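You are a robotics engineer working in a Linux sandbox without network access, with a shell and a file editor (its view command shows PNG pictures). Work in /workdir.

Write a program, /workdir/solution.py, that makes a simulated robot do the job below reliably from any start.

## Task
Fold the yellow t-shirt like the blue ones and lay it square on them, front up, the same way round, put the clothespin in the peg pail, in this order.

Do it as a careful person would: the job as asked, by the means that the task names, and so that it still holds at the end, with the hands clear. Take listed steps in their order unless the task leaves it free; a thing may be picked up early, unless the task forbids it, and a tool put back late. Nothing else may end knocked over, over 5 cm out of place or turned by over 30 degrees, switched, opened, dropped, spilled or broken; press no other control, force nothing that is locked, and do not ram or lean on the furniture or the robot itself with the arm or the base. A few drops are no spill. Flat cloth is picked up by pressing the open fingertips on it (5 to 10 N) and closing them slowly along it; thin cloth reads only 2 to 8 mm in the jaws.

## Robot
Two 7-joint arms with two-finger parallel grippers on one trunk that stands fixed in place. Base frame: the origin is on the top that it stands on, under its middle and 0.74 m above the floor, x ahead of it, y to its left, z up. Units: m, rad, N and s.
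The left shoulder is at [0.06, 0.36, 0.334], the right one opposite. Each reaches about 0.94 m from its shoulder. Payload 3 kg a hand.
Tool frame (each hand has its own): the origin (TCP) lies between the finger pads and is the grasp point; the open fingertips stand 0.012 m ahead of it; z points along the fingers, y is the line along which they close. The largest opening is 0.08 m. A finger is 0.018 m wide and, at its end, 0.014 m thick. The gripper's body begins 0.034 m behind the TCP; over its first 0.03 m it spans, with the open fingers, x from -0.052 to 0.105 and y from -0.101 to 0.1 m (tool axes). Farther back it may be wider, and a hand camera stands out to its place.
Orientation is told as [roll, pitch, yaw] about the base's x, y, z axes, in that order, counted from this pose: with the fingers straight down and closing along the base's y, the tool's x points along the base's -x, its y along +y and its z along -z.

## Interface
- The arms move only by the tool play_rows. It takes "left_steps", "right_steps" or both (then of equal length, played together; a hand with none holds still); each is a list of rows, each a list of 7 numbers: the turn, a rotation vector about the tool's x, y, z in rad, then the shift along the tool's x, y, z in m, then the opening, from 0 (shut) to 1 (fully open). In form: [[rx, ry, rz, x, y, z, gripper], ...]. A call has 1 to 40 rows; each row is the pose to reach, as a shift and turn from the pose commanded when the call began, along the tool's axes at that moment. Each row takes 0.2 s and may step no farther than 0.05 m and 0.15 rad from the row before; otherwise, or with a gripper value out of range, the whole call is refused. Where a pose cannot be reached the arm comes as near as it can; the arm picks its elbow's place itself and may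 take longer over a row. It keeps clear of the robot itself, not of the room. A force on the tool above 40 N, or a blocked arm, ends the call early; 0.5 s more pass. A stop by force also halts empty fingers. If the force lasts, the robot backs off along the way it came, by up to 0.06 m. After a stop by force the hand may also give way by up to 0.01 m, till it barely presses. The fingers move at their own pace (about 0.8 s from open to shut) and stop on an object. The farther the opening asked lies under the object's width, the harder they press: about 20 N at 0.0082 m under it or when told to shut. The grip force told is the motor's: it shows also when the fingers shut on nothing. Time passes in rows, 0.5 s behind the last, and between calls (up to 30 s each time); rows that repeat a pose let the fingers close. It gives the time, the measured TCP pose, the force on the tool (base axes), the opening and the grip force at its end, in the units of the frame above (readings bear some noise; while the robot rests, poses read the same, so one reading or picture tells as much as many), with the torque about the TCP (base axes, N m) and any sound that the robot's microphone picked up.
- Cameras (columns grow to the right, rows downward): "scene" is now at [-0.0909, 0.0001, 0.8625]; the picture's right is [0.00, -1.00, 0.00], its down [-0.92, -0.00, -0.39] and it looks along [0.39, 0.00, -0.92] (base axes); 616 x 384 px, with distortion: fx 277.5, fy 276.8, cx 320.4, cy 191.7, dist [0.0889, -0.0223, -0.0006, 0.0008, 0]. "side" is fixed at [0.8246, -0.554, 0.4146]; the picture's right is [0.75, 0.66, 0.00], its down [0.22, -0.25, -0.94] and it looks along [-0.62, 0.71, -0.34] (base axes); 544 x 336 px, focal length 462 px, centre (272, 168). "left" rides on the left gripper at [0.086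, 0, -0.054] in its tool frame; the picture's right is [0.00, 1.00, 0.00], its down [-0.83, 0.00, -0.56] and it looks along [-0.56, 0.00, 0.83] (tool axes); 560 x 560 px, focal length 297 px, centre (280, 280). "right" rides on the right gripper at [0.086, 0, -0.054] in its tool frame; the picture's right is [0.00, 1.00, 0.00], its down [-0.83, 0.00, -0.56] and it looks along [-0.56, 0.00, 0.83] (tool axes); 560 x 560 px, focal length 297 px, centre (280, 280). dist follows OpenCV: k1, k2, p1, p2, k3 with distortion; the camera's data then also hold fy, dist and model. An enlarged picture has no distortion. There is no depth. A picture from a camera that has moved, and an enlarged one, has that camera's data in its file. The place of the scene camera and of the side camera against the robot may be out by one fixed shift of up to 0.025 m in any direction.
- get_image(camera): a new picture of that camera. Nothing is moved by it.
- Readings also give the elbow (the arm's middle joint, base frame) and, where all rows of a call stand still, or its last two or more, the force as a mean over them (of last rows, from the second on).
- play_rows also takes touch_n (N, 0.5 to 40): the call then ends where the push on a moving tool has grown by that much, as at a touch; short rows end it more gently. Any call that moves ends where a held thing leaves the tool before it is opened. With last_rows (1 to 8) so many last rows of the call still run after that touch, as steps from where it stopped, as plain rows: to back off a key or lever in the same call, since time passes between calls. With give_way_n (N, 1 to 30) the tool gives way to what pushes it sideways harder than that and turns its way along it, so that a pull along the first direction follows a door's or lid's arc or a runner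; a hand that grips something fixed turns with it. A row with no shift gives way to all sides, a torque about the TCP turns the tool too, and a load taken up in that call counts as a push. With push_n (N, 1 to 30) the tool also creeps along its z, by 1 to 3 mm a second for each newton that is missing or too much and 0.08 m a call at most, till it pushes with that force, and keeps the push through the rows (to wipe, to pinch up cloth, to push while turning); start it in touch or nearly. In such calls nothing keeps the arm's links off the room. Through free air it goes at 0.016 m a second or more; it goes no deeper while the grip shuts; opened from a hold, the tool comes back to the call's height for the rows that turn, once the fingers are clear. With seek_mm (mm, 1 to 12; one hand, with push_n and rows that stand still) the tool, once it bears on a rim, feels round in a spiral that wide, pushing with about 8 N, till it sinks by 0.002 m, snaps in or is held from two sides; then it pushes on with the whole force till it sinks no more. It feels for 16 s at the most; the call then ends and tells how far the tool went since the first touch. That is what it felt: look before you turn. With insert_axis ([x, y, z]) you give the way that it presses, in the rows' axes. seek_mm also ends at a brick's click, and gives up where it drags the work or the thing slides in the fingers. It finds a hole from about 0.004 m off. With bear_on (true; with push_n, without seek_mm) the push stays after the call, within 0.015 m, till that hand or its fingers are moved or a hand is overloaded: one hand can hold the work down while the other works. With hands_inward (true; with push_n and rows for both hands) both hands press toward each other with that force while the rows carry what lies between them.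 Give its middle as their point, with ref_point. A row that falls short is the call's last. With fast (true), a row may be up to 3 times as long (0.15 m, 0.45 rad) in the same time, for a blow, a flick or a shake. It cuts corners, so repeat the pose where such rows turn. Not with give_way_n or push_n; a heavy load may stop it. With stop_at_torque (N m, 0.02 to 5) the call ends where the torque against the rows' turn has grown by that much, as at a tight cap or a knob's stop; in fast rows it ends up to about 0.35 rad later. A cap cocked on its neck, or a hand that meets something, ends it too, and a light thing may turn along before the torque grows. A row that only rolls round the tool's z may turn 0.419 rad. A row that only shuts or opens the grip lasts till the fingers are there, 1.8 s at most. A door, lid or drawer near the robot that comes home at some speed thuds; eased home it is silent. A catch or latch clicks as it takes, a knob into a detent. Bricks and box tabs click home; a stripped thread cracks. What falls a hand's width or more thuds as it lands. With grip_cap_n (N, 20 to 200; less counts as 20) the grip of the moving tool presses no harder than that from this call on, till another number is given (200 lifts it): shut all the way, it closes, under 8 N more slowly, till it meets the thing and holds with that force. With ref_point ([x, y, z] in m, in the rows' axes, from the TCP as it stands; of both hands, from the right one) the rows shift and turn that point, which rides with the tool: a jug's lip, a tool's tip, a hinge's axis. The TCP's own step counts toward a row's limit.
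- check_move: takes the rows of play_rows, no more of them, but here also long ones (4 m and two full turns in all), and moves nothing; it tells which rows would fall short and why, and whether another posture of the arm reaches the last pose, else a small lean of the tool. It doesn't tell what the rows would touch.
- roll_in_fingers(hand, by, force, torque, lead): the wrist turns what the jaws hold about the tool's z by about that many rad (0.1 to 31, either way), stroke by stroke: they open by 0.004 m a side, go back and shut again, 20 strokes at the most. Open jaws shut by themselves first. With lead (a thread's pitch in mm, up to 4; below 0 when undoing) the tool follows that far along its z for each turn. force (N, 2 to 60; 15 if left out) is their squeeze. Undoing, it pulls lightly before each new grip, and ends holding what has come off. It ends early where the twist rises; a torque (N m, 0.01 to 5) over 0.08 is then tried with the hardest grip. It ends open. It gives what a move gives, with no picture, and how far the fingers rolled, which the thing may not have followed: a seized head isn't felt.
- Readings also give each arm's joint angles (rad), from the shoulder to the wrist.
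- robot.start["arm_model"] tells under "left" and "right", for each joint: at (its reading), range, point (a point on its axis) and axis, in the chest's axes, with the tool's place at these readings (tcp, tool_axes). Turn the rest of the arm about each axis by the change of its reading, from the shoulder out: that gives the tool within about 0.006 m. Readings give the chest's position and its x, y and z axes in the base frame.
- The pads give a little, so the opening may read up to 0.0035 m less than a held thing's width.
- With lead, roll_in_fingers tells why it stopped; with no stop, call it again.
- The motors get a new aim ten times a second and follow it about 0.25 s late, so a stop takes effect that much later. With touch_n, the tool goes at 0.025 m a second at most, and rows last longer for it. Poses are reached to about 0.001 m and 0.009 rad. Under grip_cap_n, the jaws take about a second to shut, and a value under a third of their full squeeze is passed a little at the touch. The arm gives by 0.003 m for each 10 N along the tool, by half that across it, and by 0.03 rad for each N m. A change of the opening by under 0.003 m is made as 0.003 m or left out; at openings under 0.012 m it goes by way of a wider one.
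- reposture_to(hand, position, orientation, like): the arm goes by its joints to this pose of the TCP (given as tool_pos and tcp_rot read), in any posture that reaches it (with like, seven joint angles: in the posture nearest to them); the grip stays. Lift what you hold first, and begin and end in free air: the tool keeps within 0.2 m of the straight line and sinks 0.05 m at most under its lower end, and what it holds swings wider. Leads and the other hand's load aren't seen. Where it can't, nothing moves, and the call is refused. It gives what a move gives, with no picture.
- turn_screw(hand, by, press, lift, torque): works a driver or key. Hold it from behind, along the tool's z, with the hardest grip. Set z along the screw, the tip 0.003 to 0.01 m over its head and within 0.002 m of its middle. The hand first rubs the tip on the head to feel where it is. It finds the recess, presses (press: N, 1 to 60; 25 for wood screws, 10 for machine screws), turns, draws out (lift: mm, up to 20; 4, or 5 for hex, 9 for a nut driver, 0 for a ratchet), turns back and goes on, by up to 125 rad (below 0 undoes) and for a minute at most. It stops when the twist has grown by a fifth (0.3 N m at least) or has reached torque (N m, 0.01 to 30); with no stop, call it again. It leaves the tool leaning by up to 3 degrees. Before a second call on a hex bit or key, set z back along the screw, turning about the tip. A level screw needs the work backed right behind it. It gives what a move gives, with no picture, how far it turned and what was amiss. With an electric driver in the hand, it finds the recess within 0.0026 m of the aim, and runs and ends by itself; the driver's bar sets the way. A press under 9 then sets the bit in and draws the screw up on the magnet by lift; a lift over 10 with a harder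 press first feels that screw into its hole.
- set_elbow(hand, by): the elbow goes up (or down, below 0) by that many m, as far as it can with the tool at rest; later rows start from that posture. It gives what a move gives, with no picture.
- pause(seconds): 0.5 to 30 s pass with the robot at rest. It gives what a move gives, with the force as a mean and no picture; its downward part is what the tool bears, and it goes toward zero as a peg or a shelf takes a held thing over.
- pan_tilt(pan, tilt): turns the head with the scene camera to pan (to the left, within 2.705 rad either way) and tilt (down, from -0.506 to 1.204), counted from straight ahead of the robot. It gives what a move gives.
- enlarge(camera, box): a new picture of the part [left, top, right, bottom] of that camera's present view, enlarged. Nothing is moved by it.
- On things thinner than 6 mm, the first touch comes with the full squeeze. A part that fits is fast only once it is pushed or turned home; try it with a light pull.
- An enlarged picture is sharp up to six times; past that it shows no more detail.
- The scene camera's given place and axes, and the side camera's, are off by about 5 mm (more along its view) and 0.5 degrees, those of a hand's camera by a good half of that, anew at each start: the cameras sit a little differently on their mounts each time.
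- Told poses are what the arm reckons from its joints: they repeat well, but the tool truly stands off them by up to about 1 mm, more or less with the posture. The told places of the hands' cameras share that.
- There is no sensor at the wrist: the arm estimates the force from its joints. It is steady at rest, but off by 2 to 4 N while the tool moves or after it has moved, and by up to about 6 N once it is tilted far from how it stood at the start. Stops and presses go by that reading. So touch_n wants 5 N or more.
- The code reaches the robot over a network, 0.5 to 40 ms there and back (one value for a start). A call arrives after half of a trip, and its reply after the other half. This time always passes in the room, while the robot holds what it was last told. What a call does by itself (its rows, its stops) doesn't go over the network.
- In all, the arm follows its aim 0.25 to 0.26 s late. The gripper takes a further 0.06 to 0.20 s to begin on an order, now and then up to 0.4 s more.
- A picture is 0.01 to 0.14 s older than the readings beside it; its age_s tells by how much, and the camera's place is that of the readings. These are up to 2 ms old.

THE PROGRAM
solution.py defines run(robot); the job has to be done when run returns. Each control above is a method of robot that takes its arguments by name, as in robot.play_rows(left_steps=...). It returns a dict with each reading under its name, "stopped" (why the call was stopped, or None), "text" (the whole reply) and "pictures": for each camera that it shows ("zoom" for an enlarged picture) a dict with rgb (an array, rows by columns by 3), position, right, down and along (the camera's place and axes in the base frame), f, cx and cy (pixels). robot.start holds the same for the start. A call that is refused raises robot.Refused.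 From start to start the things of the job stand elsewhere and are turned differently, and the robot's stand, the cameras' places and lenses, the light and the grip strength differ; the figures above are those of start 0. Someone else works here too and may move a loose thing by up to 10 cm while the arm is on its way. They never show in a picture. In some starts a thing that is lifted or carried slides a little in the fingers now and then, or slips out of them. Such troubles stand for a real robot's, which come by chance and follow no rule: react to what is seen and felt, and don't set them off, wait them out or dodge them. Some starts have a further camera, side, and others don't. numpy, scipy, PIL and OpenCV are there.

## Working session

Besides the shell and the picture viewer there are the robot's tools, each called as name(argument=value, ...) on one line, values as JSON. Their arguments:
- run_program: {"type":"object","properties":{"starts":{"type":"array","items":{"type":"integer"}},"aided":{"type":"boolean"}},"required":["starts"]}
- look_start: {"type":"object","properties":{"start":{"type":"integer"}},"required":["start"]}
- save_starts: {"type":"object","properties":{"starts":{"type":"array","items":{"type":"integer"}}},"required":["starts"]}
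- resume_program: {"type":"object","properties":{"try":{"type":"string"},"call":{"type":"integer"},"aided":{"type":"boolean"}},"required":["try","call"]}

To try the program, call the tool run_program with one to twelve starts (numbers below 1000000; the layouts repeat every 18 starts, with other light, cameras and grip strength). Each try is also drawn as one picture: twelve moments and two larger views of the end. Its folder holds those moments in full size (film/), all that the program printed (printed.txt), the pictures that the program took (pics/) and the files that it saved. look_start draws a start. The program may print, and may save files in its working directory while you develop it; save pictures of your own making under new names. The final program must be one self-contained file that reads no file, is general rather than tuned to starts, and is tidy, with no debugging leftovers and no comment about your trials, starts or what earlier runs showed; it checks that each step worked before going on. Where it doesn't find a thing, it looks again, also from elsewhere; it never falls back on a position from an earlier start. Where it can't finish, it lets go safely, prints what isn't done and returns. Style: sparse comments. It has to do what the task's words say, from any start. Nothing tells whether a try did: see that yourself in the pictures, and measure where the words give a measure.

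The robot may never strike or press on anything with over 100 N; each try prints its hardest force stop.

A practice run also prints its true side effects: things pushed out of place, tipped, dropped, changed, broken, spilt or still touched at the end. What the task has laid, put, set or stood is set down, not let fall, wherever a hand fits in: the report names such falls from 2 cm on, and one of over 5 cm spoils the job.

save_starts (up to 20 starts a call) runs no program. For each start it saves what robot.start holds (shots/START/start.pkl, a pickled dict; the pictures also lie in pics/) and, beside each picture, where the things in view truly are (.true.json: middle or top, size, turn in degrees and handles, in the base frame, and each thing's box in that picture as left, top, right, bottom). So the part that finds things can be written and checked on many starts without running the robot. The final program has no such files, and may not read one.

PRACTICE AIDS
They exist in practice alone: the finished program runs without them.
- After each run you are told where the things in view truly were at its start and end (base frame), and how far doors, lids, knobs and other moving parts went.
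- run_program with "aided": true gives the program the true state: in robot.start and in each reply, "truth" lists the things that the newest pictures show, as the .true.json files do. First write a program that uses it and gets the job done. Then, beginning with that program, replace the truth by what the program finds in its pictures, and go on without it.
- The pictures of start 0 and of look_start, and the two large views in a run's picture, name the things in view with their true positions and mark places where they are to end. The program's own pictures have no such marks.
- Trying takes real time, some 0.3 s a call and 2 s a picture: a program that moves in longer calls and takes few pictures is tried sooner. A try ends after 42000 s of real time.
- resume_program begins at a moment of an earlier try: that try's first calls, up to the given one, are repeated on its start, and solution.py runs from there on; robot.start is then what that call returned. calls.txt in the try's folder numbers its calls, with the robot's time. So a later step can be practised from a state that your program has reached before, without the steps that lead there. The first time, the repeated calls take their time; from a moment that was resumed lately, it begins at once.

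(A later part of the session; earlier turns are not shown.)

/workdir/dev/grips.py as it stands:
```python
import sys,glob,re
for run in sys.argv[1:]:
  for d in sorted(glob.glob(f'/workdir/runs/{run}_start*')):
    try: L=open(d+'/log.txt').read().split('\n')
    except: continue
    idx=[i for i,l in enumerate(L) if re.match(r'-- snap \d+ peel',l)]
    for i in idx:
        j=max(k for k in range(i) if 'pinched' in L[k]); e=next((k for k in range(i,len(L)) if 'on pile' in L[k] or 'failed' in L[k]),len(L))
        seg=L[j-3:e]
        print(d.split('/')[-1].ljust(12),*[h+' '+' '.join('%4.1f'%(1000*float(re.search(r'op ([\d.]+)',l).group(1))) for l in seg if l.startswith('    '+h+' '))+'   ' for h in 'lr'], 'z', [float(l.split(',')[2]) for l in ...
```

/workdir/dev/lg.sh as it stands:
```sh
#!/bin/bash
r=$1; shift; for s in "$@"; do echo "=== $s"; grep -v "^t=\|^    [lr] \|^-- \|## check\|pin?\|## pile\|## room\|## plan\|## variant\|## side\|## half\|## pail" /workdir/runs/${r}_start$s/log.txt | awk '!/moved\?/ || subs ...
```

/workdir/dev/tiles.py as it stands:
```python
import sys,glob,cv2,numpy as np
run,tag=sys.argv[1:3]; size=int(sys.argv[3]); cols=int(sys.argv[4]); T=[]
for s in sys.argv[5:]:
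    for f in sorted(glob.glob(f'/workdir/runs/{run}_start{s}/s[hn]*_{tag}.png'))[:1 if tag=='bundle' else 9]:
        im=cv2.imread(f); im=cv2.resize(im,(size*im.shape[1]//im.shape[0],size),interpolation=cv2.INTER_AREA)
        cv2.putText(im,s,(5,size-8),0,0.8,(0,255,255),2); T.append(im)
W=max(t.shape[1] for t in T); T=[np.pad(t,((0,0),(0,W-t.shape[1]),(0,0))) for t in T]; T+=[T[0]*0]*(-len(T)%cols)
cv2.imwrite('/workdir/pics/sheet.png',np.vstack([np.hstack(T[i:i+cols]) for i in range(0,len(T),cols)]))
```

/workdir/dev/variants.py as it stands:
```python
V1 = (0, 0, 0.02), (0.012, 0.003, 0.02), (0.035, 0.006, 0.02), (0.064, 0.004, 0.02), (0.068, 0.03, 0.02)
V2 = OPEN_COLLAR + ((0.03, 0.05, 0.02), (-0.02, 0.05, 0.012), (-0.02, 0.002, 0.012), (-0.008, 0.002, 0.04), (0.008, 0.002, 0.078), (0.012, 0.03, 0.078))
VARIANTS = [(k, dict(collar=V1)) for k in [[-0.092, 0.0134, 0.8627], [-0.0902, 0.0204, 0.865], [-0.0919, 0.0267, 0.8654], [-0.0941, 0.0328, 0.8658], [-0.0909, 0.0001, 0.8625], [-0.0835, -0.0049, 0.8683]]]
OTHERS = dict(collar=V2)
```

run_program(starts=[17,15,16,7,0,14,35,33,34,25,5,18], aided=true)

```text
start 17: the program ran to its end; ended at 217 s after 176 calls; force stops 0; side effects: none; picture: runs/024_start17/film.png
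truly, at the start (base frame, m): small yellow t-shirt middle [0.356, -0.142, 0.002], its own corners (two of the hem, then the upper outer ends) [[0.591, -0.303, 0.002], [0.583, 0.03, 0.002], [0.235, 0.107, 0.003], [0.247, -0.397, 0.002]], the middle of its top edge [0.153, -0.147, 0.002], 100% lying open; clothespin middle [0.01, 0.203, 0.005], turned -32.0 degrees; peg pail middle [0.247, 0.377, 0.043], turned 103.0 degrees; small folded blue t-shirt middle [0.491, 0.221, 0.031], turned 100.0 degrees; small folded blue t-shirt middle [0.48, 0.209, 0.01], turned 97.0 degrees
truly, at the end (base frame, m): small yellow t-shirt middle [0.342, 0.028, 0.014], its own corners (two of the hem, then the upper outer ends) [[0.253, 0.078, 0.015], [0.264, 0.093, 0.009], [0.278, -0.001, 0.021], [0.37, 0.055, 0.009]], the middle of its top edge [0.253, 0.078, 0.019], 23% lying open; clothespin middle [0.01, 0.203, 0.005], turned -32.0 degrees; peg pail middle [0.247, 0.377, 0.043], turned 103.0 degrees; small folded blue t-shirt middle [0.491, 0.221, 0.031], turned 100.0 degrees; small folded blue t-shirt middle [0.48, 0.209, 0.01], turned 97.0 degrees

start 15: the program ran to its end; ended at 168 s after 157 calls; force stops 0; side effects: none; picture: runs/024_start15/film.png
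truly, at the start (base frame, m): small yellow t-shirt middle [0.326, 0.093, 0.002], its own corners (two of the hem, then the upper outer ends) [[0.36, -0.19, 0.002], [0.605, 0.035, 0.002], [0.435, 0.348, 0.003], [0.063, 0.007, 0.003]], the middle of its top edge [0.189, 0.243, 0.002], 100% lying open; clothespin middle [0.335, 0.507, 0.005], turned 33.0 degrees; peg pail middle [0.478, 0.486, 0.043], turned 132.0 degrees; small folded blue t-shirt middle [0.67, 0.3, 0.031], turned 40.0 degrees; small folded blue t-shirt middle [0.664, 0.308, 0.01], turned 38.0 degrees
truly, at the end (base frame, m): small yellow t-shirt middle [0.679, 0.294, 0.054], its own corners (two of the hem, then the upper outer ends) [[0.598, 0.362, 0.049], [0.621, 0.382, 0.058], [0.643, 0.286, 0.05], [0.71, 0.353, 0.065]], the middle of its top edge [0.616, 0.37, 0.068], 25% lying open; clothespin middle [0.475, 0.485, 0.009], turned 35.0 degrees; peg pail middle [0.478, 0.486, 0.043], turned 132.0 degrees; small folded blue t-shirt middle [0.675, 0.302, 0.031], turned 41.0 degrees; small folded blue t-shirt middle [0.667, 0.309, 0.01], turned 38.0 degrees

start 16: the program ran to its end; ended at 177 s after 178 calls; force stops 0; side effects: none; picture: runs/024_start16/film.png
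truly, at the start (base frame, m): small yellow t-shirt middle [0.318, 0.074, 0.002], its own corners (two of the hem, then the upper outer ends) [[0.374, -0.206, 0.002], [0.601, 0.037, 0.002], [0.406, 0.336, 0.003], [0.062, -0.033, 0.003]], the middle of its top edge [0.17, 0.212, 0.002], 100% lying open; clothespin middle [0.202, 0.533, 0.005], turned -102.0 degrees; peg pail middle [0.479, 0.499, 0.043], turned 33.0 degrees; small folded blue t-shirt middle [0.707, 0.327, 0.031], turned 53.0 degrees; small folded blue t-shirt middle [0.692, 0.328, 0.01], turned 51.0 degrees
truly, at the end (base frame, m): small yellow t-shirt middle [0.708, 0.319, 0.056], its own corners (two of the hem, then the upper outer ends) [[0.63, 0.359, 0.059], [0.64, 0.377, 0.052], [0.673, 0.313, 0.051], [0.727, 0.39, 0.057]], the middle of its top edge [0.642, 0.392, 0.046], 23% lying open; clothespin middle [0.472, 0.497, 0.009], turned 27.0 degrees; peg pail middle [0.479, 0.499, 0.043], turned 33.0 degrees; small folded blue t-shirt middle [0.707, 0.327, 0.031], turned 53.0 degrees; small folded blue t-shirt middle [0.692, 0.328, 0.01], turned 51.0 degrees

start 7: the program ran to its end; ended at 238 s after 177 calls; force stops 0; side effects: none; picture: runs/024_start7/film.png
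truly, at the start (base frame, m): small yellow t-shirt middle [0.339, 0.109, 0.002], its own corners (two of the hem, then the upper outer ends) [[0.408, -0.168, 0.002], [0.623, 0.086, 0.002], [0.414, 0.375, 0.003], [0.089, -0.01, 0.003]], the middle of its top edge [0.184, 0.24, 0.002], 100% lying open; clothespin middle [0.219, 0.595, 0.005], turned 127.0 degrees; peg pail middle [0.41, 0.525, 0.043], turned -109.0 degrees; small folded blue t-shirt middle [0.703, 0.369, 0.031], turned 57.0 degrees; small folded blue t-shirt middle [0.687, 0.368, 0.01], turned 54.0 degrees
truly, at the end (base frame, m): small yellow t-shirt middle [0.356, -0.057, 0.012], its own corners (two of the hem, then the upper outer ends) [[0.272, -0.127, 0.009], [0.258, -0.096, 0.014], [0.374, -0.11, 0.009], [0.309, -0.017, 0.013]], the middle of its top edge [0.268, -0.107, 0.015], 25% lying open; clothespin middle [0.219, 0.595, 0.005], turned 127.0 degrees; peg pail middle [0.41, 0.525, 0.043], turned -109.0 degrees; small folded blue t-shirt middle [0.703, 0.369, 0.031], turned 57.0 degrees; small folded blue t-shirt middle [0.687, 0.368, 0.01], turned 54.0 degrees

start 0: the program ran to its end; ended at 184 s after 194 calls; force stops 0; side effects: none; picture: runs/024_start0/film.png
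truly, at the start (base frame, m): small yellow t-shirt middle [0.354, -0.155, 0.002], its own corners (two of the hem, then the upper outer ends) [[0.604, -0.291, 0.002], [0.563, 0.039, 0.002], [0.209, 0.081, 0.003], [0.272, -0.42, 0.003]], the middle of its top edge [0.153, -0.18, 0.002], 100% lying open; clothespin middle [0.006, 0.215, 0.005], turned -131.0 degrees; peg pail middle [0.199, 0.224, 0.043], turned 154.0 degrees; small folded blue t-shirt middle [0.488, 0.245, 0.031], turned 86.0 degrees; small folded blue t-shirt middle [0.478, 0.246, 0.01], turned 83.0 degrees
truly, at the end (base frame, m): small yellow t-shirt middle [0.495, 0.244, 0.055], its own corners (two of the hem, then the upper outer ends) [[0.382, 0.23, 0.064], [0.386, 0.267, 0.05], [0.475, 0.178, 0.061], [0.512, 0.291, 0.05]], the middle of its top edge [0.402, 0.233, 0.077], 22% lying open; clothespin middle [0.201, 0.231, 0.009], turned -59.0 degrees; peg pail middle [0.198, 0.225, 0.043], turned 153.0 degrees; small folded blue t-shirt middle [0.488, 0.245, 0.031], turned 86.0 degrees; small folded blue t-shirt middle [0.478, 0.246, 0.01], turned 83.0 degrees

start 14: the program ran to its end; ended at 180 s after 145 calls; force stops 2, the hardest at 40 N; side effects: none; picture: runs/024_start14/film.png
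truly, at the start (base frame, m): small yellow t-shirt middle [0.366, -0.149, 0.002], its own corners (two of the hem, then the upper outer ends) [[0.604, -0.307, 0.002], [0.591, 0.026, 0.002], [0.242, 0.098, 0.003], [0.261, -0.406, 0.003]], the middle of its top edge [0.163, -0.157, 0.002], 100% lying open; clothespin middle [0.197, 0.093, 0.005], turned -135.0 degrees; peg pail middle [0.249, 0.316, 0.043], turned -100.0 degrees; small folded blue t-shirt middle [0.488, 0.251, 0.031], turned 93.0 degrees; small folded blue t-shirt middle [0.477, 0.246, 0.01], turned 90.0 degrees
truly, at the end (base frame, m): small yellow t-shirt middle [0.498, 0.242, 0.054], its own corners (two of the hem, then the upper outer ends) [[0.393, 0.218, 0.053], [0.396, 0.257, 0.059], [0.471, 0.172, 0.059], [0.48, 0.287, 0.058]], the middle of its top edge [0.395, 0.241, 0.058], 25% lying open; clothespin middle [0.243, 0.313, 0.009], turned -28.0 degrees; peg pail middle [0.249, 0.317, 0.043], turned -100.0 degrees; small folded blue t-shirt middle [0.488, 0.251, 0.031], turned 93.0 degrees; small folded blue t-shirt middle [0.477, 0.246, 0.01], turned 90.0 degrees

start 35: the program ran to its end; ended at 174 s after 167 calls; force stops 0; side effects: none; picture: runs/024_start35/film.png
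truly, at the start (base frame, m): small yellow t-shirt middle [0.356, -0.142, 0.002], its own corners (two of the hem, then the upper outer ends) [[0.591, -0.303, 0.002], [0.583, 0.03, 0.002], [0.235, 0.107, 0.003], [0.247, -0.397, 0.002]], the middle of its top edge [0.153, -0.147, 0.002], 100% lying open; clothespin middle [0.01, 0.203, 0.005], turned -32.0 degrees; peg pail middle [0.247, 0.377, 0.043], turned 103.0 degrees; small folded blue t-shirt middle [0.491, 0.221, 0.031], turned 100.0 degrees; small folded blue t-shirt middle [0.48, 0.209, 0.01], turned 97.0 degrees
truly, at the end (base frame, m): small yellow t-shirt middle [0.506, 0.213, 0.055], its own corners (two of the hem, then the upper outer ends) [[0.403, 0.184, 0.053], [0.4, 0.223, 0.048], [0.499, 0.155, 0.056], [0.495, 0.262, 0.05]], the middle of its top edge [0.405, 0.191, 0.057], 24% lying open; clothespin middle [0.249, 0.381, 0.009], turned 33.0 degrees; peg pail middle [0.247, 0.377, 0.043], turned 103.0 degrees; small folded blue t-shirt middle [0.491, 0.221, 0.031], turned 100.0 degrees; small folded blue t-shirt middle [0.48, 0.209, 0.01], turned 97.0 degrees

start 33: the program ran to its end; ended at 183 s after 156 calls; force stops 0; side effects: none; picture: runs/024_start33/film.png
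truly, at the start (base frame, m): small yellow t-shirt middle [0.326, 0.093, 0.002], its own corners (two of the hem, then the upper outer ends) [[0.36, -0.19, 0.002], [0.605, 0.035, 0.002], [0.435, 0.348, 0.003], [0.063, 0.007, 0.003]], the middle of its top edge [0.189, 0.242, 0.002], 100% lying open; clothespin middle [0.335, 0.506, 0.005], turned 33.0 degrees; peg pail middle [0.478, 0.485, 0.043], turned 132.0 degrees; small folded blue t-shirt middle [0.67, 0.3, 0.031], turned 40.0 degrees; small folded blue t-shirt middle [0.664, 0.308, 0.01], turned 38.0 degrees
truly, at the end (base frame, m): small yellow t-shirt middle [0.681, 0.295, 0.054], its own corners (two of the hem, then the upper outer ends) [[0.606, 0.36, 0.046], [0.638, 0.379, 0.055], [0.624, 0.272, 0.05], [0.711, 0.364, 0.059]], the middle of its top edge [0.614, 0.373, 0.046], 24% lying open; clothespin middle [0.469, 0.49, 0.009], turned 27.0 degrees; peg pail middle [0.478, 0.485, 0.043], turned 132.0 degrees; small folded blue t-shirt middle [0.676, 0.301, 0.031], turned 41.0 degrees; small folded blue t-shirt middle [0.668, 0.309, 0.01], turned 38.0 degrees

start 34: the program ran to its end; ended at 178 s after 179 calls; force stops 0; side effects: none; picture: runs/024_start34/film.png
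truly, at the start (base frame, m): small yellow t-shirt middle [0.318, 0.074, 0.002], its own corners (two of the hem, then the upper outer ends) [[0.374, -0.206, 0.002], [0.601, 0.037, 0.002], [0.406, 0.336, 0.003], [0.062, -0.033, 0.003]], the middle of its top edge [0.17, 0.212, 0.002], 100% lying open; clothespin middle [0.202, 0.533, 0.005], turned -102.0 degrees; peg pail middle [0.479, 0.499, 0.043], turned 33.0 degrees; small folded blue t-shirt middle [0.707, 0.327, 0.031], turned 53.0 degrees; small folded blue t-shirt middle [0.692, 0.328, 0.01], turned 51.0 degrees
truly, at the end (base frame, m): small yellow t-shirt middle [0.71, 0.325, 0.056], its own corners (two of the hem, then the upper outer ends) [[0.614, 0.366, 0.047], [0.634, 0.379, 0.054], [0.752, 0.334, 0.057], [0.718, 0.388, 0.059]], the middle of its top edge [0.627, 0.384, 0.051], 23% lying open; clothespin middle [0.474, 0.489, 0.01], turned 21.0 degrees; peg pail middle [0.479, 0.499, 0.043], turned 33.0 degrees; small folded blue t-shirt middle [0.707, 0.327, 0.031], turned 53.0 degrees; small folded blue t-shirt middle [0.692, 0.328, 0.01], turned 51.0 degrees

start 25: the program ran to its end; ended at 241 s after 216 calls; force stops 0; side effects: none; picture: runs/024_start25/film.png
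truly, at the start (base frame, m): small yellow t-shirt middle [0.339, 0.109, 0.002], its own corners (two of the hem, then the upper outer ends) [[0.408, -0.168, 0.002], [0.623, 0.086, 0.002], [0.414, 0.375, 0.003], [0.089, -0.01, 0.003]], the middle of its top edge [0.184, 0.24, 0.002], 100% lying open; clothespin middle [0.219, 0.595, 0.005], turned 127.0 degrees; peg pail middle [0.41, 0.525, 0.043], turned -109.0 degrees; small folded blue t-shirt middle [0.703, 0.369, 0.031], turned 57.0 degrees; small folded blue t-shirt middle [0.687, 0.368, 0.01], turned 54.0 degrees
truly, at the end (base frame, m): small yellow t-shirt middle [0.706, 0.363, 0.054], its own corners (two of the hem, then the upper outer ends) [[0.6, 0.408, 0.061], [0.629, 0.439, 0.066], [0.666, 0.321, 0.05], [0.714, 0.431, 0.064]], the middle of its top edge [0.623, 0.411, 0.065], 24% lying open; clothespin middle [0.417, 0.53, 0.009], turned -176.0 degrees; peg pail middle [0.41, 0.525, 0.043], turned -109.0 degrees; small folded blue t-shirt middle [0.703, 0.369, 0.031], turned 57.0 degrees; small folded blue t-shirt middle [0.687, 0.368, 0.01], turned 54.0 degrees

start 5: the program ran to its end; ended at 188 s after 144 calls; force stops 0; side effects: none; picture: runs/024_start5/film.png
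truly, at the start (base frame, m): small yellow t-shirt middle [0.36, -0.145, 0.002], its own corners (two of the hem, then the upper outer ends) [[0.613, -0.277, 0.002], [0.566, 0.053, 0.002], [0.211, 0.089, 0.003], [0.282, -0.411, 0.003]], the middle of its top edge [0.159, -0.173, 0.002], 100% lying open; clothespin middle [0.077, 0.225, 0.005], turned 90.0 degrees; peg pail middle [0.209, 0.248, 0.043], turned -83.0 degrees; small folded blue t-shirt middle [0.496, 0.315, 0.031], turned 76.0 degrees; small folded blue t-shirt middle [0.487, 0.315, 0.01], turned 74.0 degrees
truly, at the end (base frame, m): small yellow t-shirt middle [0.503, 0.309, 0.054], its own corners (two of the hem, then the upper outer ends) [[0.41, 0.317, 0.055], [0.409, 0.344, 0.05], [0.46, 0.253, 0.057], [0.498, 0.349, 0.05]], the middle of its top edge [0.401, 0.328, 0.046], 24% lying open; clothespin middle [0.215, 0.244, 0.009], turned 120.0 degrees; peg pail middle [0.209, 0.248, 0.043], turned -83.0 degrees; small folded blue t-shirt middle [0.496, 0.315, 0.031], turned 76.0 degrees; small folded blue t-shirt middle [0.487, 0.315, 0.01], turned 74.0 degrees

start 18: the program ran to its end; ended at 178 s after 198 calls; force stops 0; side effects: none; picture: runs/024_start18/film.png
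truly, at the start (base frame, m): small yellow t-shirt middle [0.354, -0.155, 0.002], its own corners (two of the hem, then the upper outer ends) [[0.605, -0.291, 0.002], [0.563, 0.039, 0.002], [0.208, 0.081, 0.003], [0.272, -0.419, 0.003]], the middle of its top edge [0.153, -0.18, 0.002], 100% lying open; clothespin middle [0.006, 0.215, 0.005], turned -131.0 degrees; peg pail middle [0.199, 0.224, 0.043], turned 154.0 degrees; small folded blue t-shirt middle [0.488, 0.245, 0.031], turned 86.0 degrees; small folded blue t-shirt middle [0.478, 0.246, 0.01], turned 83.0 degrees
truly, at the end (base frame, m): small yellow t-shirt middle [0.495, 0.241, 0.054], its own corners (two of the hem, then the upper outer ends) [[0.389, 0.222, 0.053], [0.393, 0.267, 0.049], [0.466, 0.173, 0.057], [0.499, 0.292, 0.051]], the middle of its top edge [0.394, 0.242, 0.057], 24% lying open; clothespin middle [0.196, 0.224, 0.009], turned -61.0 degrees; peg pail middle [0.199, 0.224, 0.043], turned 154.0 degrees; small folded blue t-shirt middle [0.488, 0.245, 0.031], turned 86.0 degrees; small folded blue t-shirt middle [0.478, 0.246, 0.01], turned 83.0 degrees
```

```bash
cd /workdir/dev; ./lg.sh 024 17 15 16 7 0 14 35 33 34 25 5 18 | grep -v "plan3\|## home\|## pin \|## release\|## peel.*cloth=0.000\|first=(0, 0, 0)\|^the shirt is\|^righ" | cut -c1-160; python grips.py 024; python tiles.py 024 bundle 280 3 17 15 16 7 0 14 35 33 34 25 5 18
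```

```text
=== 17
## bundle length=0.207 width=0.178 red=46.720
## moved? stray=4.080
lay on pile: the shirt was moved
## bundle length=0.207 width=0.178 red=46.760
## moved? stray=4.240
lay on pile: the shirt was moved
## bundle length=0.207 width=0.178 red=47.000
lay on pile: the shirt was moved
## bundle length=0.207 width=0.178 red=47.000
lay on pile: the shirt was moved
not done: laying the shirt on the pile, putting the clothespin in the pail
=== 15
## bundle length=0.207 width=0.180 red=43.560
## laid length=0.204 width=0.183 off=[-0.001, -0.001] turn=1.449 pile=[0.207, 0.182] corner=0.005 square=True
## grasp hand=left grip=[-0.6, 0.0, 0.0] count=26 of=124
=== 16
## bundle length=0.217 width=0.173 red=51.200
## laid length=0.207 width=0.177 off=[0.001, -0.002] turn=-0.422 pile=[0.212, 0.187] corner=0.007 square=True
## grasp hand=left grip=[2.642, -0.35, 0.024] count=46 of=73
=== 7
## bundle length=0.213 width=0.182 red=48.600
lay on pile: the shirt was moved
## bundle length=0.213 width=0.182 red=47.640
## moved? stray=4.040
lay on pile: the shirt was moved
## bundle length=0.212 width=0.181 red=47.600
## moved? stray=4.040
lay on pile: the shirt was moved
## bundle length=0.212 width=0.181 red=47.520
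## moved? stray=4.440
lay on pile: the shirt was moved
not done: laying the shirt on the pile, putting the clothespin in the pail
=== 0
    TEXT time: 84.9 | left_tool_pos: [0.6571, -0.1024, 0.0161] | left_tcp_rot: [-0.094, -0.281, -2.065] | left_contact_force: [0.1, -1.7, 3.5] | left_wrist_torq
## bundle length=0.214 width=0.174 red=40.840
## laid length=0.206 width=0.176 off=[-0.003, 0.001] turn=2.022 pile=[0.211, 0.185] corner=0.009 square=True
## grasp hand=right grip=[0.4, -0.35, 0.024] count=23 of=81
## grasp hand=right grip=[0.6, -0.35, 0.0] count=32 of=69
=== 14
    TEXT time: 18.7 | left_tool_pos: [0.5737, -0.0551, 0.0155] | left_tcp_rot: [0.0, 0.003, -3.117] | left_contact_force: [-0.9, 0.5, 1.9] | left_mean force: [-
    TEXT time: 20.3 | left_tool_pos: [0.5739, -0.0554, 0.0154] | left_tcp_rot: [-0.002, 0.003, -3.117] | left_contact_force: [-1.9, -0.5, 2.3] | left_mean force
## bundle length=0.209 width=0.183 red=47.120
## laid length=0.210 width=0.184 off=[0.0, -0.006] turn=-2.324 pile=[0.21, 0.185] corner=0.010 square=True
## grasp hand=right grip=[0.0, 0.6, 0.0] count=0 of=579
=== 35
## bundle length=0.213 width=0.178 red=45.920
## laid length=0.204 width=0.179 off=[0.008, -0.006] turn=-3.027 pile=[0.209, 0.183] corner=0.015 square=True
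## grasp hand=right grip=[-0.5, -0.35, 0.0] count=8 of=147
## grasp hand=right grip=[-0.4, -0.35, 0.0] count=7 of=175
=== 33
## bundle length=0.218 width=0.177 red=52.600
## laid length=0.208 width=0.184 off=[0.002, 0.003] turn=3.652 pile=[0.211, 0.185] corner=0.011 square=True
## grasp hand=left grip=[-0.6, 0.0, 0.0] count=25 of=122
=== 34
## bundle length=0.213 width=0.173 red=52.760
## laid length=0.209 width=0.177 off=[-0.003, 0.003] turn=2.344 pile=[0.213, 0.187] corner=0.013 square=True
## grasp hand=left grip=[2.842, -0.35, 0.0] count=47 of=74
=== 25
## bundle length=0.214 width=0.185 red=40.280
## lay first=(0.1, 0, 0) beyond=0.000
## laid length=0.209 width=0.185 off=[-0.002, 0.002] turn=2.929 pile=[0.213, 0.187] corner=0.009 square=True
## grasp hand=left grip=[3.242, 0.75, 0.0] count=2 of=79
put away: the pail doesn't stay put
## grasp hand=left grip=[3.142, 0.0, 0.0] count=0 of=600
=== 5
## bundle length=0.214 width=0.177 red=51.640
## laid length=0.210 width=0.181 off=[-0.0, -0.002] turn=1.703 pile=[0.212, 0.187] corner=0.008 square=True
## grasp hand=right grip=[-0.4, -0.35, -0.024] count=1 of=20
=== 18
## bundle length=0.211 width=0.181 red=44.640
## laid length=0.204 width=0.181 off=[0.0, -0.0] turn=1.363 pile=[0.209, 0.184] corner=0.005 square=True
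## grasp hand=right grip=[0.4, -0.35, 0.024] count=27 of=84
## grasp hand=right grip=[0.6, -0.35, 0.0] count=33 of=75
024_start0   l  8.3  7.1  7.1  7.1  7.1    r  7.4  6.9  6.9  6.7  6.7    z [0.019, 0.02]
024_start14  l  4.6  4.5  4.5  4.5  4.5    r  9.1  8.8  8.6  8.0  8.0    z [0.023, 0.02]
024_start15  l  8.9  8.5  8.5  7.7  7.6    r  9.3  8.5  8.5  8.3  8.3    z [0.019, 0.019]
024_start16  l 10.3  9.9  9.9  8.7  8.7    r  9.1  8.7  8.7  8.0  8.0    z [0.019, 0.021]
024_start18  l  7.2  7.0  7.0  6.7  6.7    r  5.9  4.7  4.7  4.7  4.7    z [0.022, 0.022]
024_start25  l  8.3  7.5  7.5  7.0  6.8    r  6.8  6.5  6.5  6.2  6.2    z [0.019, 0.021]
024_start33  l  8.0  7.2  7.2  7.2  7.2    r  6.8  6.5  6.5  6.5  6.5    z [0.019, 0.02]
024_start34  l  8.0  7.8  7.8  6.8  6.7    r  6.1  5.3  5.3  5.1  5.1    z [0.019, 0.02]
024_start35  l  6.2  4.7  4.7  4.6  4.6    r 10.0  9.6  9.6  8.8  8.8    z [0.022, 0.02]
024_start5   l  5.3  5.1  5.1  5.1  5.1    r  6.9  6.7  6.7  6.7  6.7    z [0.02, 0.02]
```

View /workdir/pics/sheet.png

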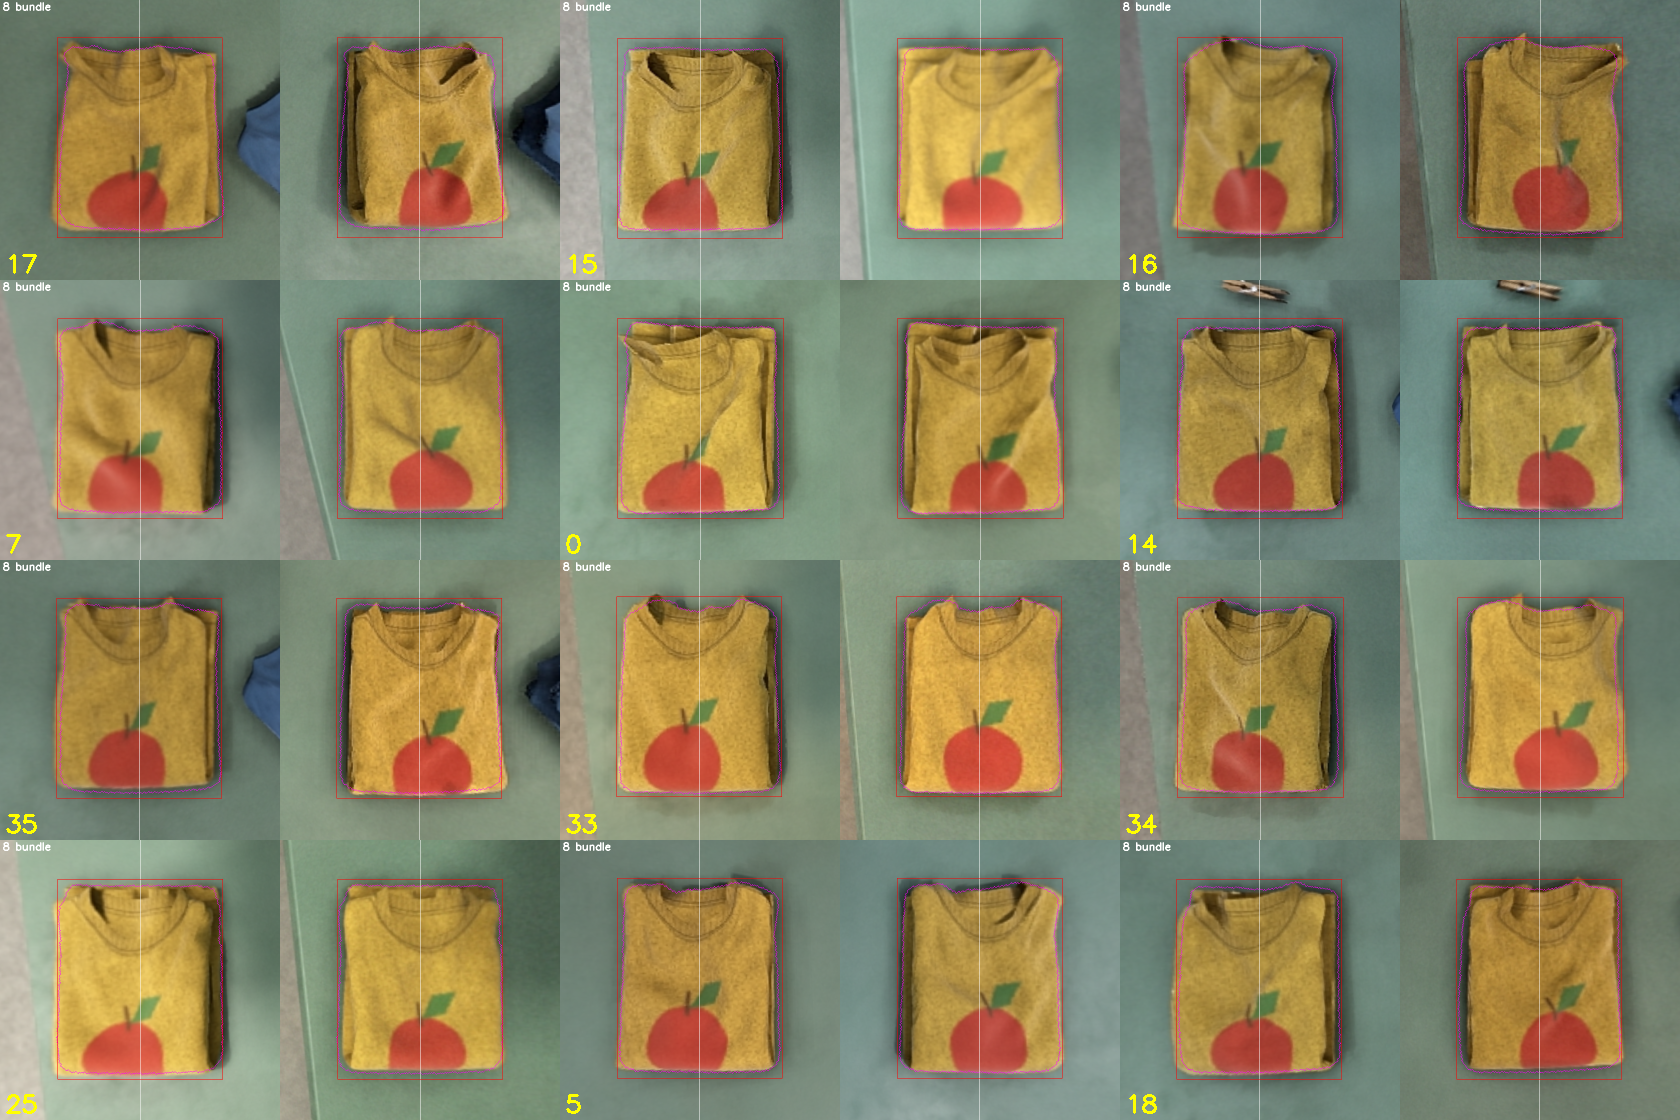

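```bash
cd /workdir/dev; cat mk.sh; wc -l src/*.py variants.py; cat src/a_base.py src/b_see.py
```

```text
#!/bin/bash
cd /workdir/dev; cat src/[a-x]_*.py src/y_debug.py variants.py ${1:-src/z_run.py} > ../solution.py
   59 src/a_base.py
  237 src/b_see.py
   63 src/c_plan.py
  222 src/d_arms.py
   88 src/d_room.py
  255 src/e_fold.py
  227 src/f_pin.py
   61 src/y_debug.py
   29 src/z_run.py
    4 variants.py
 1245 total
"""Folds the yellow t-shirt, lays it on the blue pile, then puts the clothespin in the peg pail."""
import itertools
from contextlib import suppress

import cv2
import numpy as np
from scipy import ndimage
from scipy.spatial.transform import Rotation

HANDS = ("left", "right")
SHOULDER = {"left": np.array([0.06, 0.36, 0.334]), "right": np.array([0.06, -0.36, 0.334])}
UP = np.array([0.0, 0.0, 1.0])
JAWS = 0.08
TABLE_DEPTH = 0.755
PILE_TOP = 0.042
PAIL_TOP, PAIL_RADIUS = 0.085, 0.06
PIN_LENGTH = 0.072
ONE_LAYER, TWO_LAYERS, PIN_WIDTH = 0.0012, 0.0029, 0.005  # the least that the jaws read on them
HALF = 0.091  # from the shirt's middle to each side fold

CELL = 0.002
GRID = np.stack(np.meshgrid(np.arange(-0.2, 1.0, CELL), np.arange(-0.8, 0.9, CELL), indexing="ij"), -1)
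# Each cell's distance from the feet of the arms and of the camera mast.
FROM_ROBOT = np.min([np.linalg.norm(GRID - foot[:2], axis=-1) - radius
                     for foot, radius in ((SHOULDER["left"], 0.085), (SHOULDER["right"], 0.085), ((0, 0), 0.075))], 0)


class Failed(Exception):
    """A step that didn't work; another try may."""


def unit(angle):
    return np.array([np.cos(angle), np.sin(angle)])


def heading(vector):
    return np.arctan2(vector[1], vector[0])


def wrap(angle, middle=0.0):
    return (angle - middle + np.pi) % (2 * np.pi) - np.pi + middle


class Frame:
    """A place on the table: u runs along the angle, w to the left of it."""

    def __init__(self, origin, angle):
        self.origin, self.angle = np.array(origin[:2], float), angle
        self.axes = np.array([unit(angle), unit(angle + np.pi / 2)])

    def at(self, u, w, z=0.0):
        return np.append(self.origin + np.array([u, w]) @ self.axes, z)

    def local(self, points):
        return (np.asarray(points)[..., :2] - self.origin) @ self.axes.T

    def moved(self, u, w, turn=0.0):
        return Frame(self.at(u, w), self.angle + turn)


# Seeing

def project(camera, points):
    offset = points - np.asarray(camera["position"])
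    depth = offset @ camera["along"]
    x, y = (offset @ camera[axis] / np.maximum(depth, 1e-3) for axis in ("right", "down"))
    r2 = x * x + y * y
    valid = (depth > 0.02) & (r2 < 3)
    if camera.get("dist") is not None:
        k1, k2, p1, p2, k3 = camera["dist"]
        k = 1 + r2 * (k1 + r2 * (k2 + r2 * k3))
        x, y = x * k + 2 * p1 * x * y + p2 * (r2 + 2 * x * x), y * k + p1 * (r2 + 2 * y * y) + 2 * p2 * x * y
    pixels = np.stack([camera["cx"] + camera["f"] * x, camera["cy"] + camera.get("fy", camera["f"]) * y], -1)
    return np.where(valid[..., None], pixels - 0.5, -9.0).astype(np.float32)


class View:
    """A picture laid out on the grid as if all of it lay at height z, sorted by colour."""

    def __init__(self, camera, z):
        self.camera = camera
        pixels = project(camera, np.dstack([GRID, np.full(GRID.shape[:2], z)]))
        picture = cv2.GaussianBlur(camera["rgb"].astype(np.float32), (0, 0), 0.9)
        rows, columns = picture.shape[:2]
        self.past_fingers = pixels[..., 1] < 0.61 * rows
        self.seen = (pixels.min(-1) > 1) & (pixels[..., 0] < columns - 2) & (pixels[..., 1] < rows - 2)
        red, self.light, blue = cv2.split(np.log(cv2.remap(picture, pixels, None, cv2.INTER_LINEAR) + 3))
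        green, warm = self.light - (red + blue) / 2, red - blue
        # The table's own colour takes the colour cast out.
        plain = self.seen & (np.abs(green - 0.16) < 0.09) & (np.abs(warm) < 0.3)
        if plain.sum() > 500:
            green, warm = green - np.median(green[plain]) + 0.14, warm - np.median(warm[plain])
        self.yellow = self.seen & (warm > 0.75) & (green > 0.18) & (red > self.light)
        self.red = self.seen & (warm > 0.6) & (green < -0.12)
        self.cloth = self.seen & (warm > 0.5)
        self.blue = self.seen & (warm < -0.25) & (green > -0.06)
        self.table = self.seen & (np.abs(warm) < 0.25) & (green > 0.06) & (green < 0.4)
        self.wood = self.seen & (warm > 0.27) & (green > -0.1) & (green < 0.16)
        self.pale = self.seen & (np.abs(warm - 0.1) < 0.35) & (green < 0.085)


def blob(mask, weight=None):
    """The connected part of the mask that holds the most weight, with its holes filled."""
    labels, count = ndimage.label(ndimage.binary_opening(mask))
    if not count:
        return np.zeros_like(mask)
    totals = np.bincount(labels.ravel(), (mask if weight is None else weight).ravel())
    return ndimage.binary_fill_holes(labels == 1 + np.argmax(totals[1:]))


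def fuse(views, colour):
    """Where the views on average put a colour; cells that a view can't judge don't count."""
    votes, known = np.zeros((2, *GRID.shape[:2]), np.float32)
    for view in views:
        judged = getattr(view, colour) | view.blue | view.table
        votes += cv2.GaussianBlur(getattr(view, colour).astype(np.float32), (0, 0), 2.5)
        known += cv2.GaussianBlur(judged.astype(np.float32), (0, 0), 2.5)
    anywhere = np.any([getattr(view, colour) for view in views], 0)
    return anywhere & (votes > 0.5 * known)


def cloth_in(views):
    return blob(fuse(views, "cloth"), np.any([view.yellow for view in views], 0))


def area(mask):
    return mask.sum() * CELL ** 2


def inset(mask, distance):
    return ndimage.distance_transform_edt(mask) * CELL > distance


def clearance(mask):
    return (ndimage.distance_transform_edt(~mask) - ndimage.distance_transform_edt(mask)) * CELL


def distance_from(point):
    return np.linalg.norm(GRID - point[:2], axis=-1)


def has_moved(mask, views, colour):
    """Whether the views show the colour well outside the mask, or the table well inside it."""
    outside, stray = clearance(mask), 0.0
    for view in views:
        wrong = getattr(view, colour) & (outside > 0.014) & (outside < 0.1) | view.table & (outside < -0.014)
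        stray += area(ndimage.binary_opening(wrong & view.past_fingers & (distance_from(view.camera["position"]) < 0.25)))
    note("moved?", stray=stray * 1e4)
    return stray > 0.00035


def border(points, axis, sign, low, high):
    """The outermost points to one side, one for each slice from low to high along the other axis."""
    found = []
    for start in np.arange(low, high, 2 * CELL):
        part = points[np.abs(points[:, 1 - axis] - start - CELL) < CELL]
        if len(part):
            found.append(part[np.argmax(sign * part[:, axis])])
    if len(found) < 2:
        raise Failed("the cloth's edge is not where it should be")
    return np.array(found)


def edge(points, axis, sign, low, high):
    return np.median(border(points, axis, sign, low, high)[:, axis])


def slope(line, axis):
    """A robust slope of a border along the given axis against the other one."""
    half = len(line) // 2
    step = line[half:2 * half] - line[:half]
    return np.median(step[:, axis] / step[:, 1 - axis])


class Shirt:
    """The flat shirt. Its frame lies at the back of the neck, with u toward the hem."""

    def __init__(self, mask):
        points = GRID[mask]
        if area(mask) < 0.08:
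            raise Failed("the yellow shirt is not in view")
        middle, sample = points.mean(0), points[::23]

        def symmetry(angle):
            frame = Frame(middle, angle)
            return lookup(mask, frame.origin + frame.local(sample) * [1, -1] @ frame.axes).mean()

        frame = Frame(middle, max(np.radians(np.arange(0, 180, 1.0)), key=symmetry))
        local = frame.local(points)
        if local[np.abs(local[:, 1]) > 0.85 * np.abs(local[:, 1]).max(), 0].mean() > 0:
            frame = frame.moved(0, 0, np.pi)
        for _ in range(2):
            local = frame.local(points)
            hem = edge(local, 0, 1, -0.1, 0.1)
            sides = [border(local, 1, sign, hem - 0.22, hem - 0.02) for sign in (1, -1)]
            turn = (slope(sides[0], 1) + slope(sides[1], 1) - 2 * slope(border(local, 0, 1, -0.13, 0.13), 0)) / 4
            left, right = (np.median(side[:, 1]) for side in sides)
            frame = frame.moved(edge(local, 0, -1, -0.02, 0.02), (left + right) / 2, turn)
        self.frame, self.points = frame, frame.local(points)
        self.length = edge(self.points, 0, 1, -0.1, 0.1)
        self.half = (left - right) / 2
        self.span = np.abs(self.points[:, 1]).max()


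def lookup(image, points):
    index = np.round((points[..., :2] - GRID[0, 0]) / CELL).astype(int)
    return image[np.clip(index[..., 0], 0, image.shape[0] - 1), np.clip(index[..., 1], 0, image.shape[1] - 1)]


class Box:
    """A folded garment: the frame lies in its middle, with u from the collar toward the fold."""

    def __init__(self, mask, angle):
        points = GRID[mask]
        frame = Frame(points.mean(0), angle)
        for _ in range(3):
            local = frame.local(points)
            sides = [border(local, 1, sign, -0.08, 0.08) for sign in (1, -1)]
            far = border(local, 0, 1, -0.065, 0.065)
            left, right = (np.median(side[:, 1]) for side in sides)
            near = np.percentile(border(local, 0, -1, -0.08, 0.08)[:, 0], 25)
            turn = (slope(sides[0], 1) + slope(sides[1], 1) - slope(far, 0)) / 3
            self.length, self.width = np.median(far[:, 0]) - near, left - right
            frame = frame.moved(near + self.length / 2, (left + right) / 2, turn)
        self.frame, self.mask, self.points = frame, mask, frame.local(points)
        self.corners = np.array([frame.at(u * self.length, w * self.width)[:2] for u in (-0.5, 0.5) for w in (-0.5, 0.5)])


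def find_pile(views):
    mask = fuse(views, "blue")
    mask = blob(mask, inset(mask, 0.04))
    if not 0.025 < area(mask) < 0.08:
        raise Failed("the blue pile is not in view")
    _, (a, b), degrees = cv2.minAreaRect(GRID[mask].astype(np.float32))
    box = Box(mask, np.radians(degrees if a > b else degrees + 90))
    # The collar's seams make its end the less even one.
    local, lines = box.frame.local(GRID), np.zeros(2)
    for view in views:
        relief = np.abs(ndimage.gaussian_laplace(view.light, 2.0))
        zones = [inset(view.blue, 0.014) & (np.abs(local[..., 1]) < 0.06) & (np.abs(local[..., 0] - end * 0.07) < 0.03)
                 for end in (-1, 1)]
        if min(zone.sum() for zone in zones) > 300:
            lines += [relief[zone].mean() for zone in zones]
    note("pile", lines=lines * 100)
    return Box(mask, box.frame.angle + (np.pi if lines[1] > lines[0] else 0))


def find_table(mask, about):
    """A frame on the table's front edge, which is the longest straight border ahead; u points away from the wall."""
    rim, bins = GRID[mask & ~inset(mask, 1.5 * CELL)], np.arange(0.25, 1.0, 0.006)
    angles = about + np.radians(np.arange(-45, 45, 0.5))
    counts = np.array([np.histogram(rim @ unit(angle), bins)[0] for angle in angles])
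    turn, index = np.unravel_index(np.argmax(counts), counts.shape)
    return Frame((bins[index] + 0.003) * unit(angles[turn]), angles[turn])


def disc_mean(mask, inner, outer):
    span = np.arange(-int(outer / CELL), int(outer / CELL) + 1) * CELL
    radius = np.hypot(*np.meshgrid(span, span))
    kernel = ((radius >= inner) & (radius <= outer)).astype(np.float32)
    return cv2.filter2D(mask.astype(np.float32), -1, kernel / kernel.sum())


def find_pail(cameras, allowed):
    """A pale ring of the rim's size with table around it, where no picture shows anything else."""
    score, elsewise = np.zeros((2, *GRID.shape[:2]), np.float32)
    for view in (View(camera, PAIL_TOP) for camera in cameras):
        known = view.table | view.yellow | view.blue
        inside = disc_mean(view.pale, PAIL_RADIUS - 0.012, PAIL_RADIUS - 0.002) - 2 * disc_mean(view.table, 0, PAIL_RADIUS - 0.002)
        around = disc_mean(known, PAIL_RADIUS + 0.002, PAIL_RADIUS + 0.012)
        score += (inside > 0.4) * (around > 0.35) * np.maximum(inside + around - 1, 0) ** 2 / view.camera["position"][2]
        elsewise = np.maximum(elsewise, disc_mean(known & ~view.pale, 0, 0.025))
    score *= allowed & (elsewise < 0.6) & (FROM_ROBOT > 0.04)
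    best = np.unravel_index(np.argmax(score), score.shape)
    note("pail", at=GRID[best], score=float(score[best]))
    return GRID[best] if score[best] > 0.15 else None


def pin_in_pail(camera, pail):
    return area(View(camera, 0.01).cloth & (distance_from(pail) < 0.045)) > 0.00015


def find_pin(camera, allowed):
    """A wooden thing of the clothespin's size with table around it, as a frame along it."""
    view = View(camera, 0.007)
    labels, count = ndimage.label(ndimage.binary_closing(view.wood | view.cloth, iterations=2))
    sizes, found = np.bincount(labels.ravel(), minlength=count + 1) * CELL ** 2, []
    for label in np.flatnonzero((sizes > 0.0004) & (sizes < 0.002)):
        mask = labels == label
        middle, sides, degrees = cv2.minAreaRect(GRID[mask].astype(np.float32))
        ring = ndimage.binary_dilation(mask, iterations=7) & ~ndimage.binary_dilation(mask, iterations=3)
        misfit = abs(max(sides) - PIN_LENGTH) / 0.016 + max(0.0, min(sides) - 0.016) / 0.014
        note("pin?", at=np.array(middle), sides=np.array(sides), ring=view.table[ring].mean(), allowed=allowed[mask].mean())
        if misfit < 1 and view.table[ring].mean() > 0.6 and allowed[mask].all():
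            found.append((misfit, Frame(middle, np.radians(degrees if sides[0] > sides[1] else degrees + 90))))
    return min(found, key=lambda one: one[0])[1] if found else None
```

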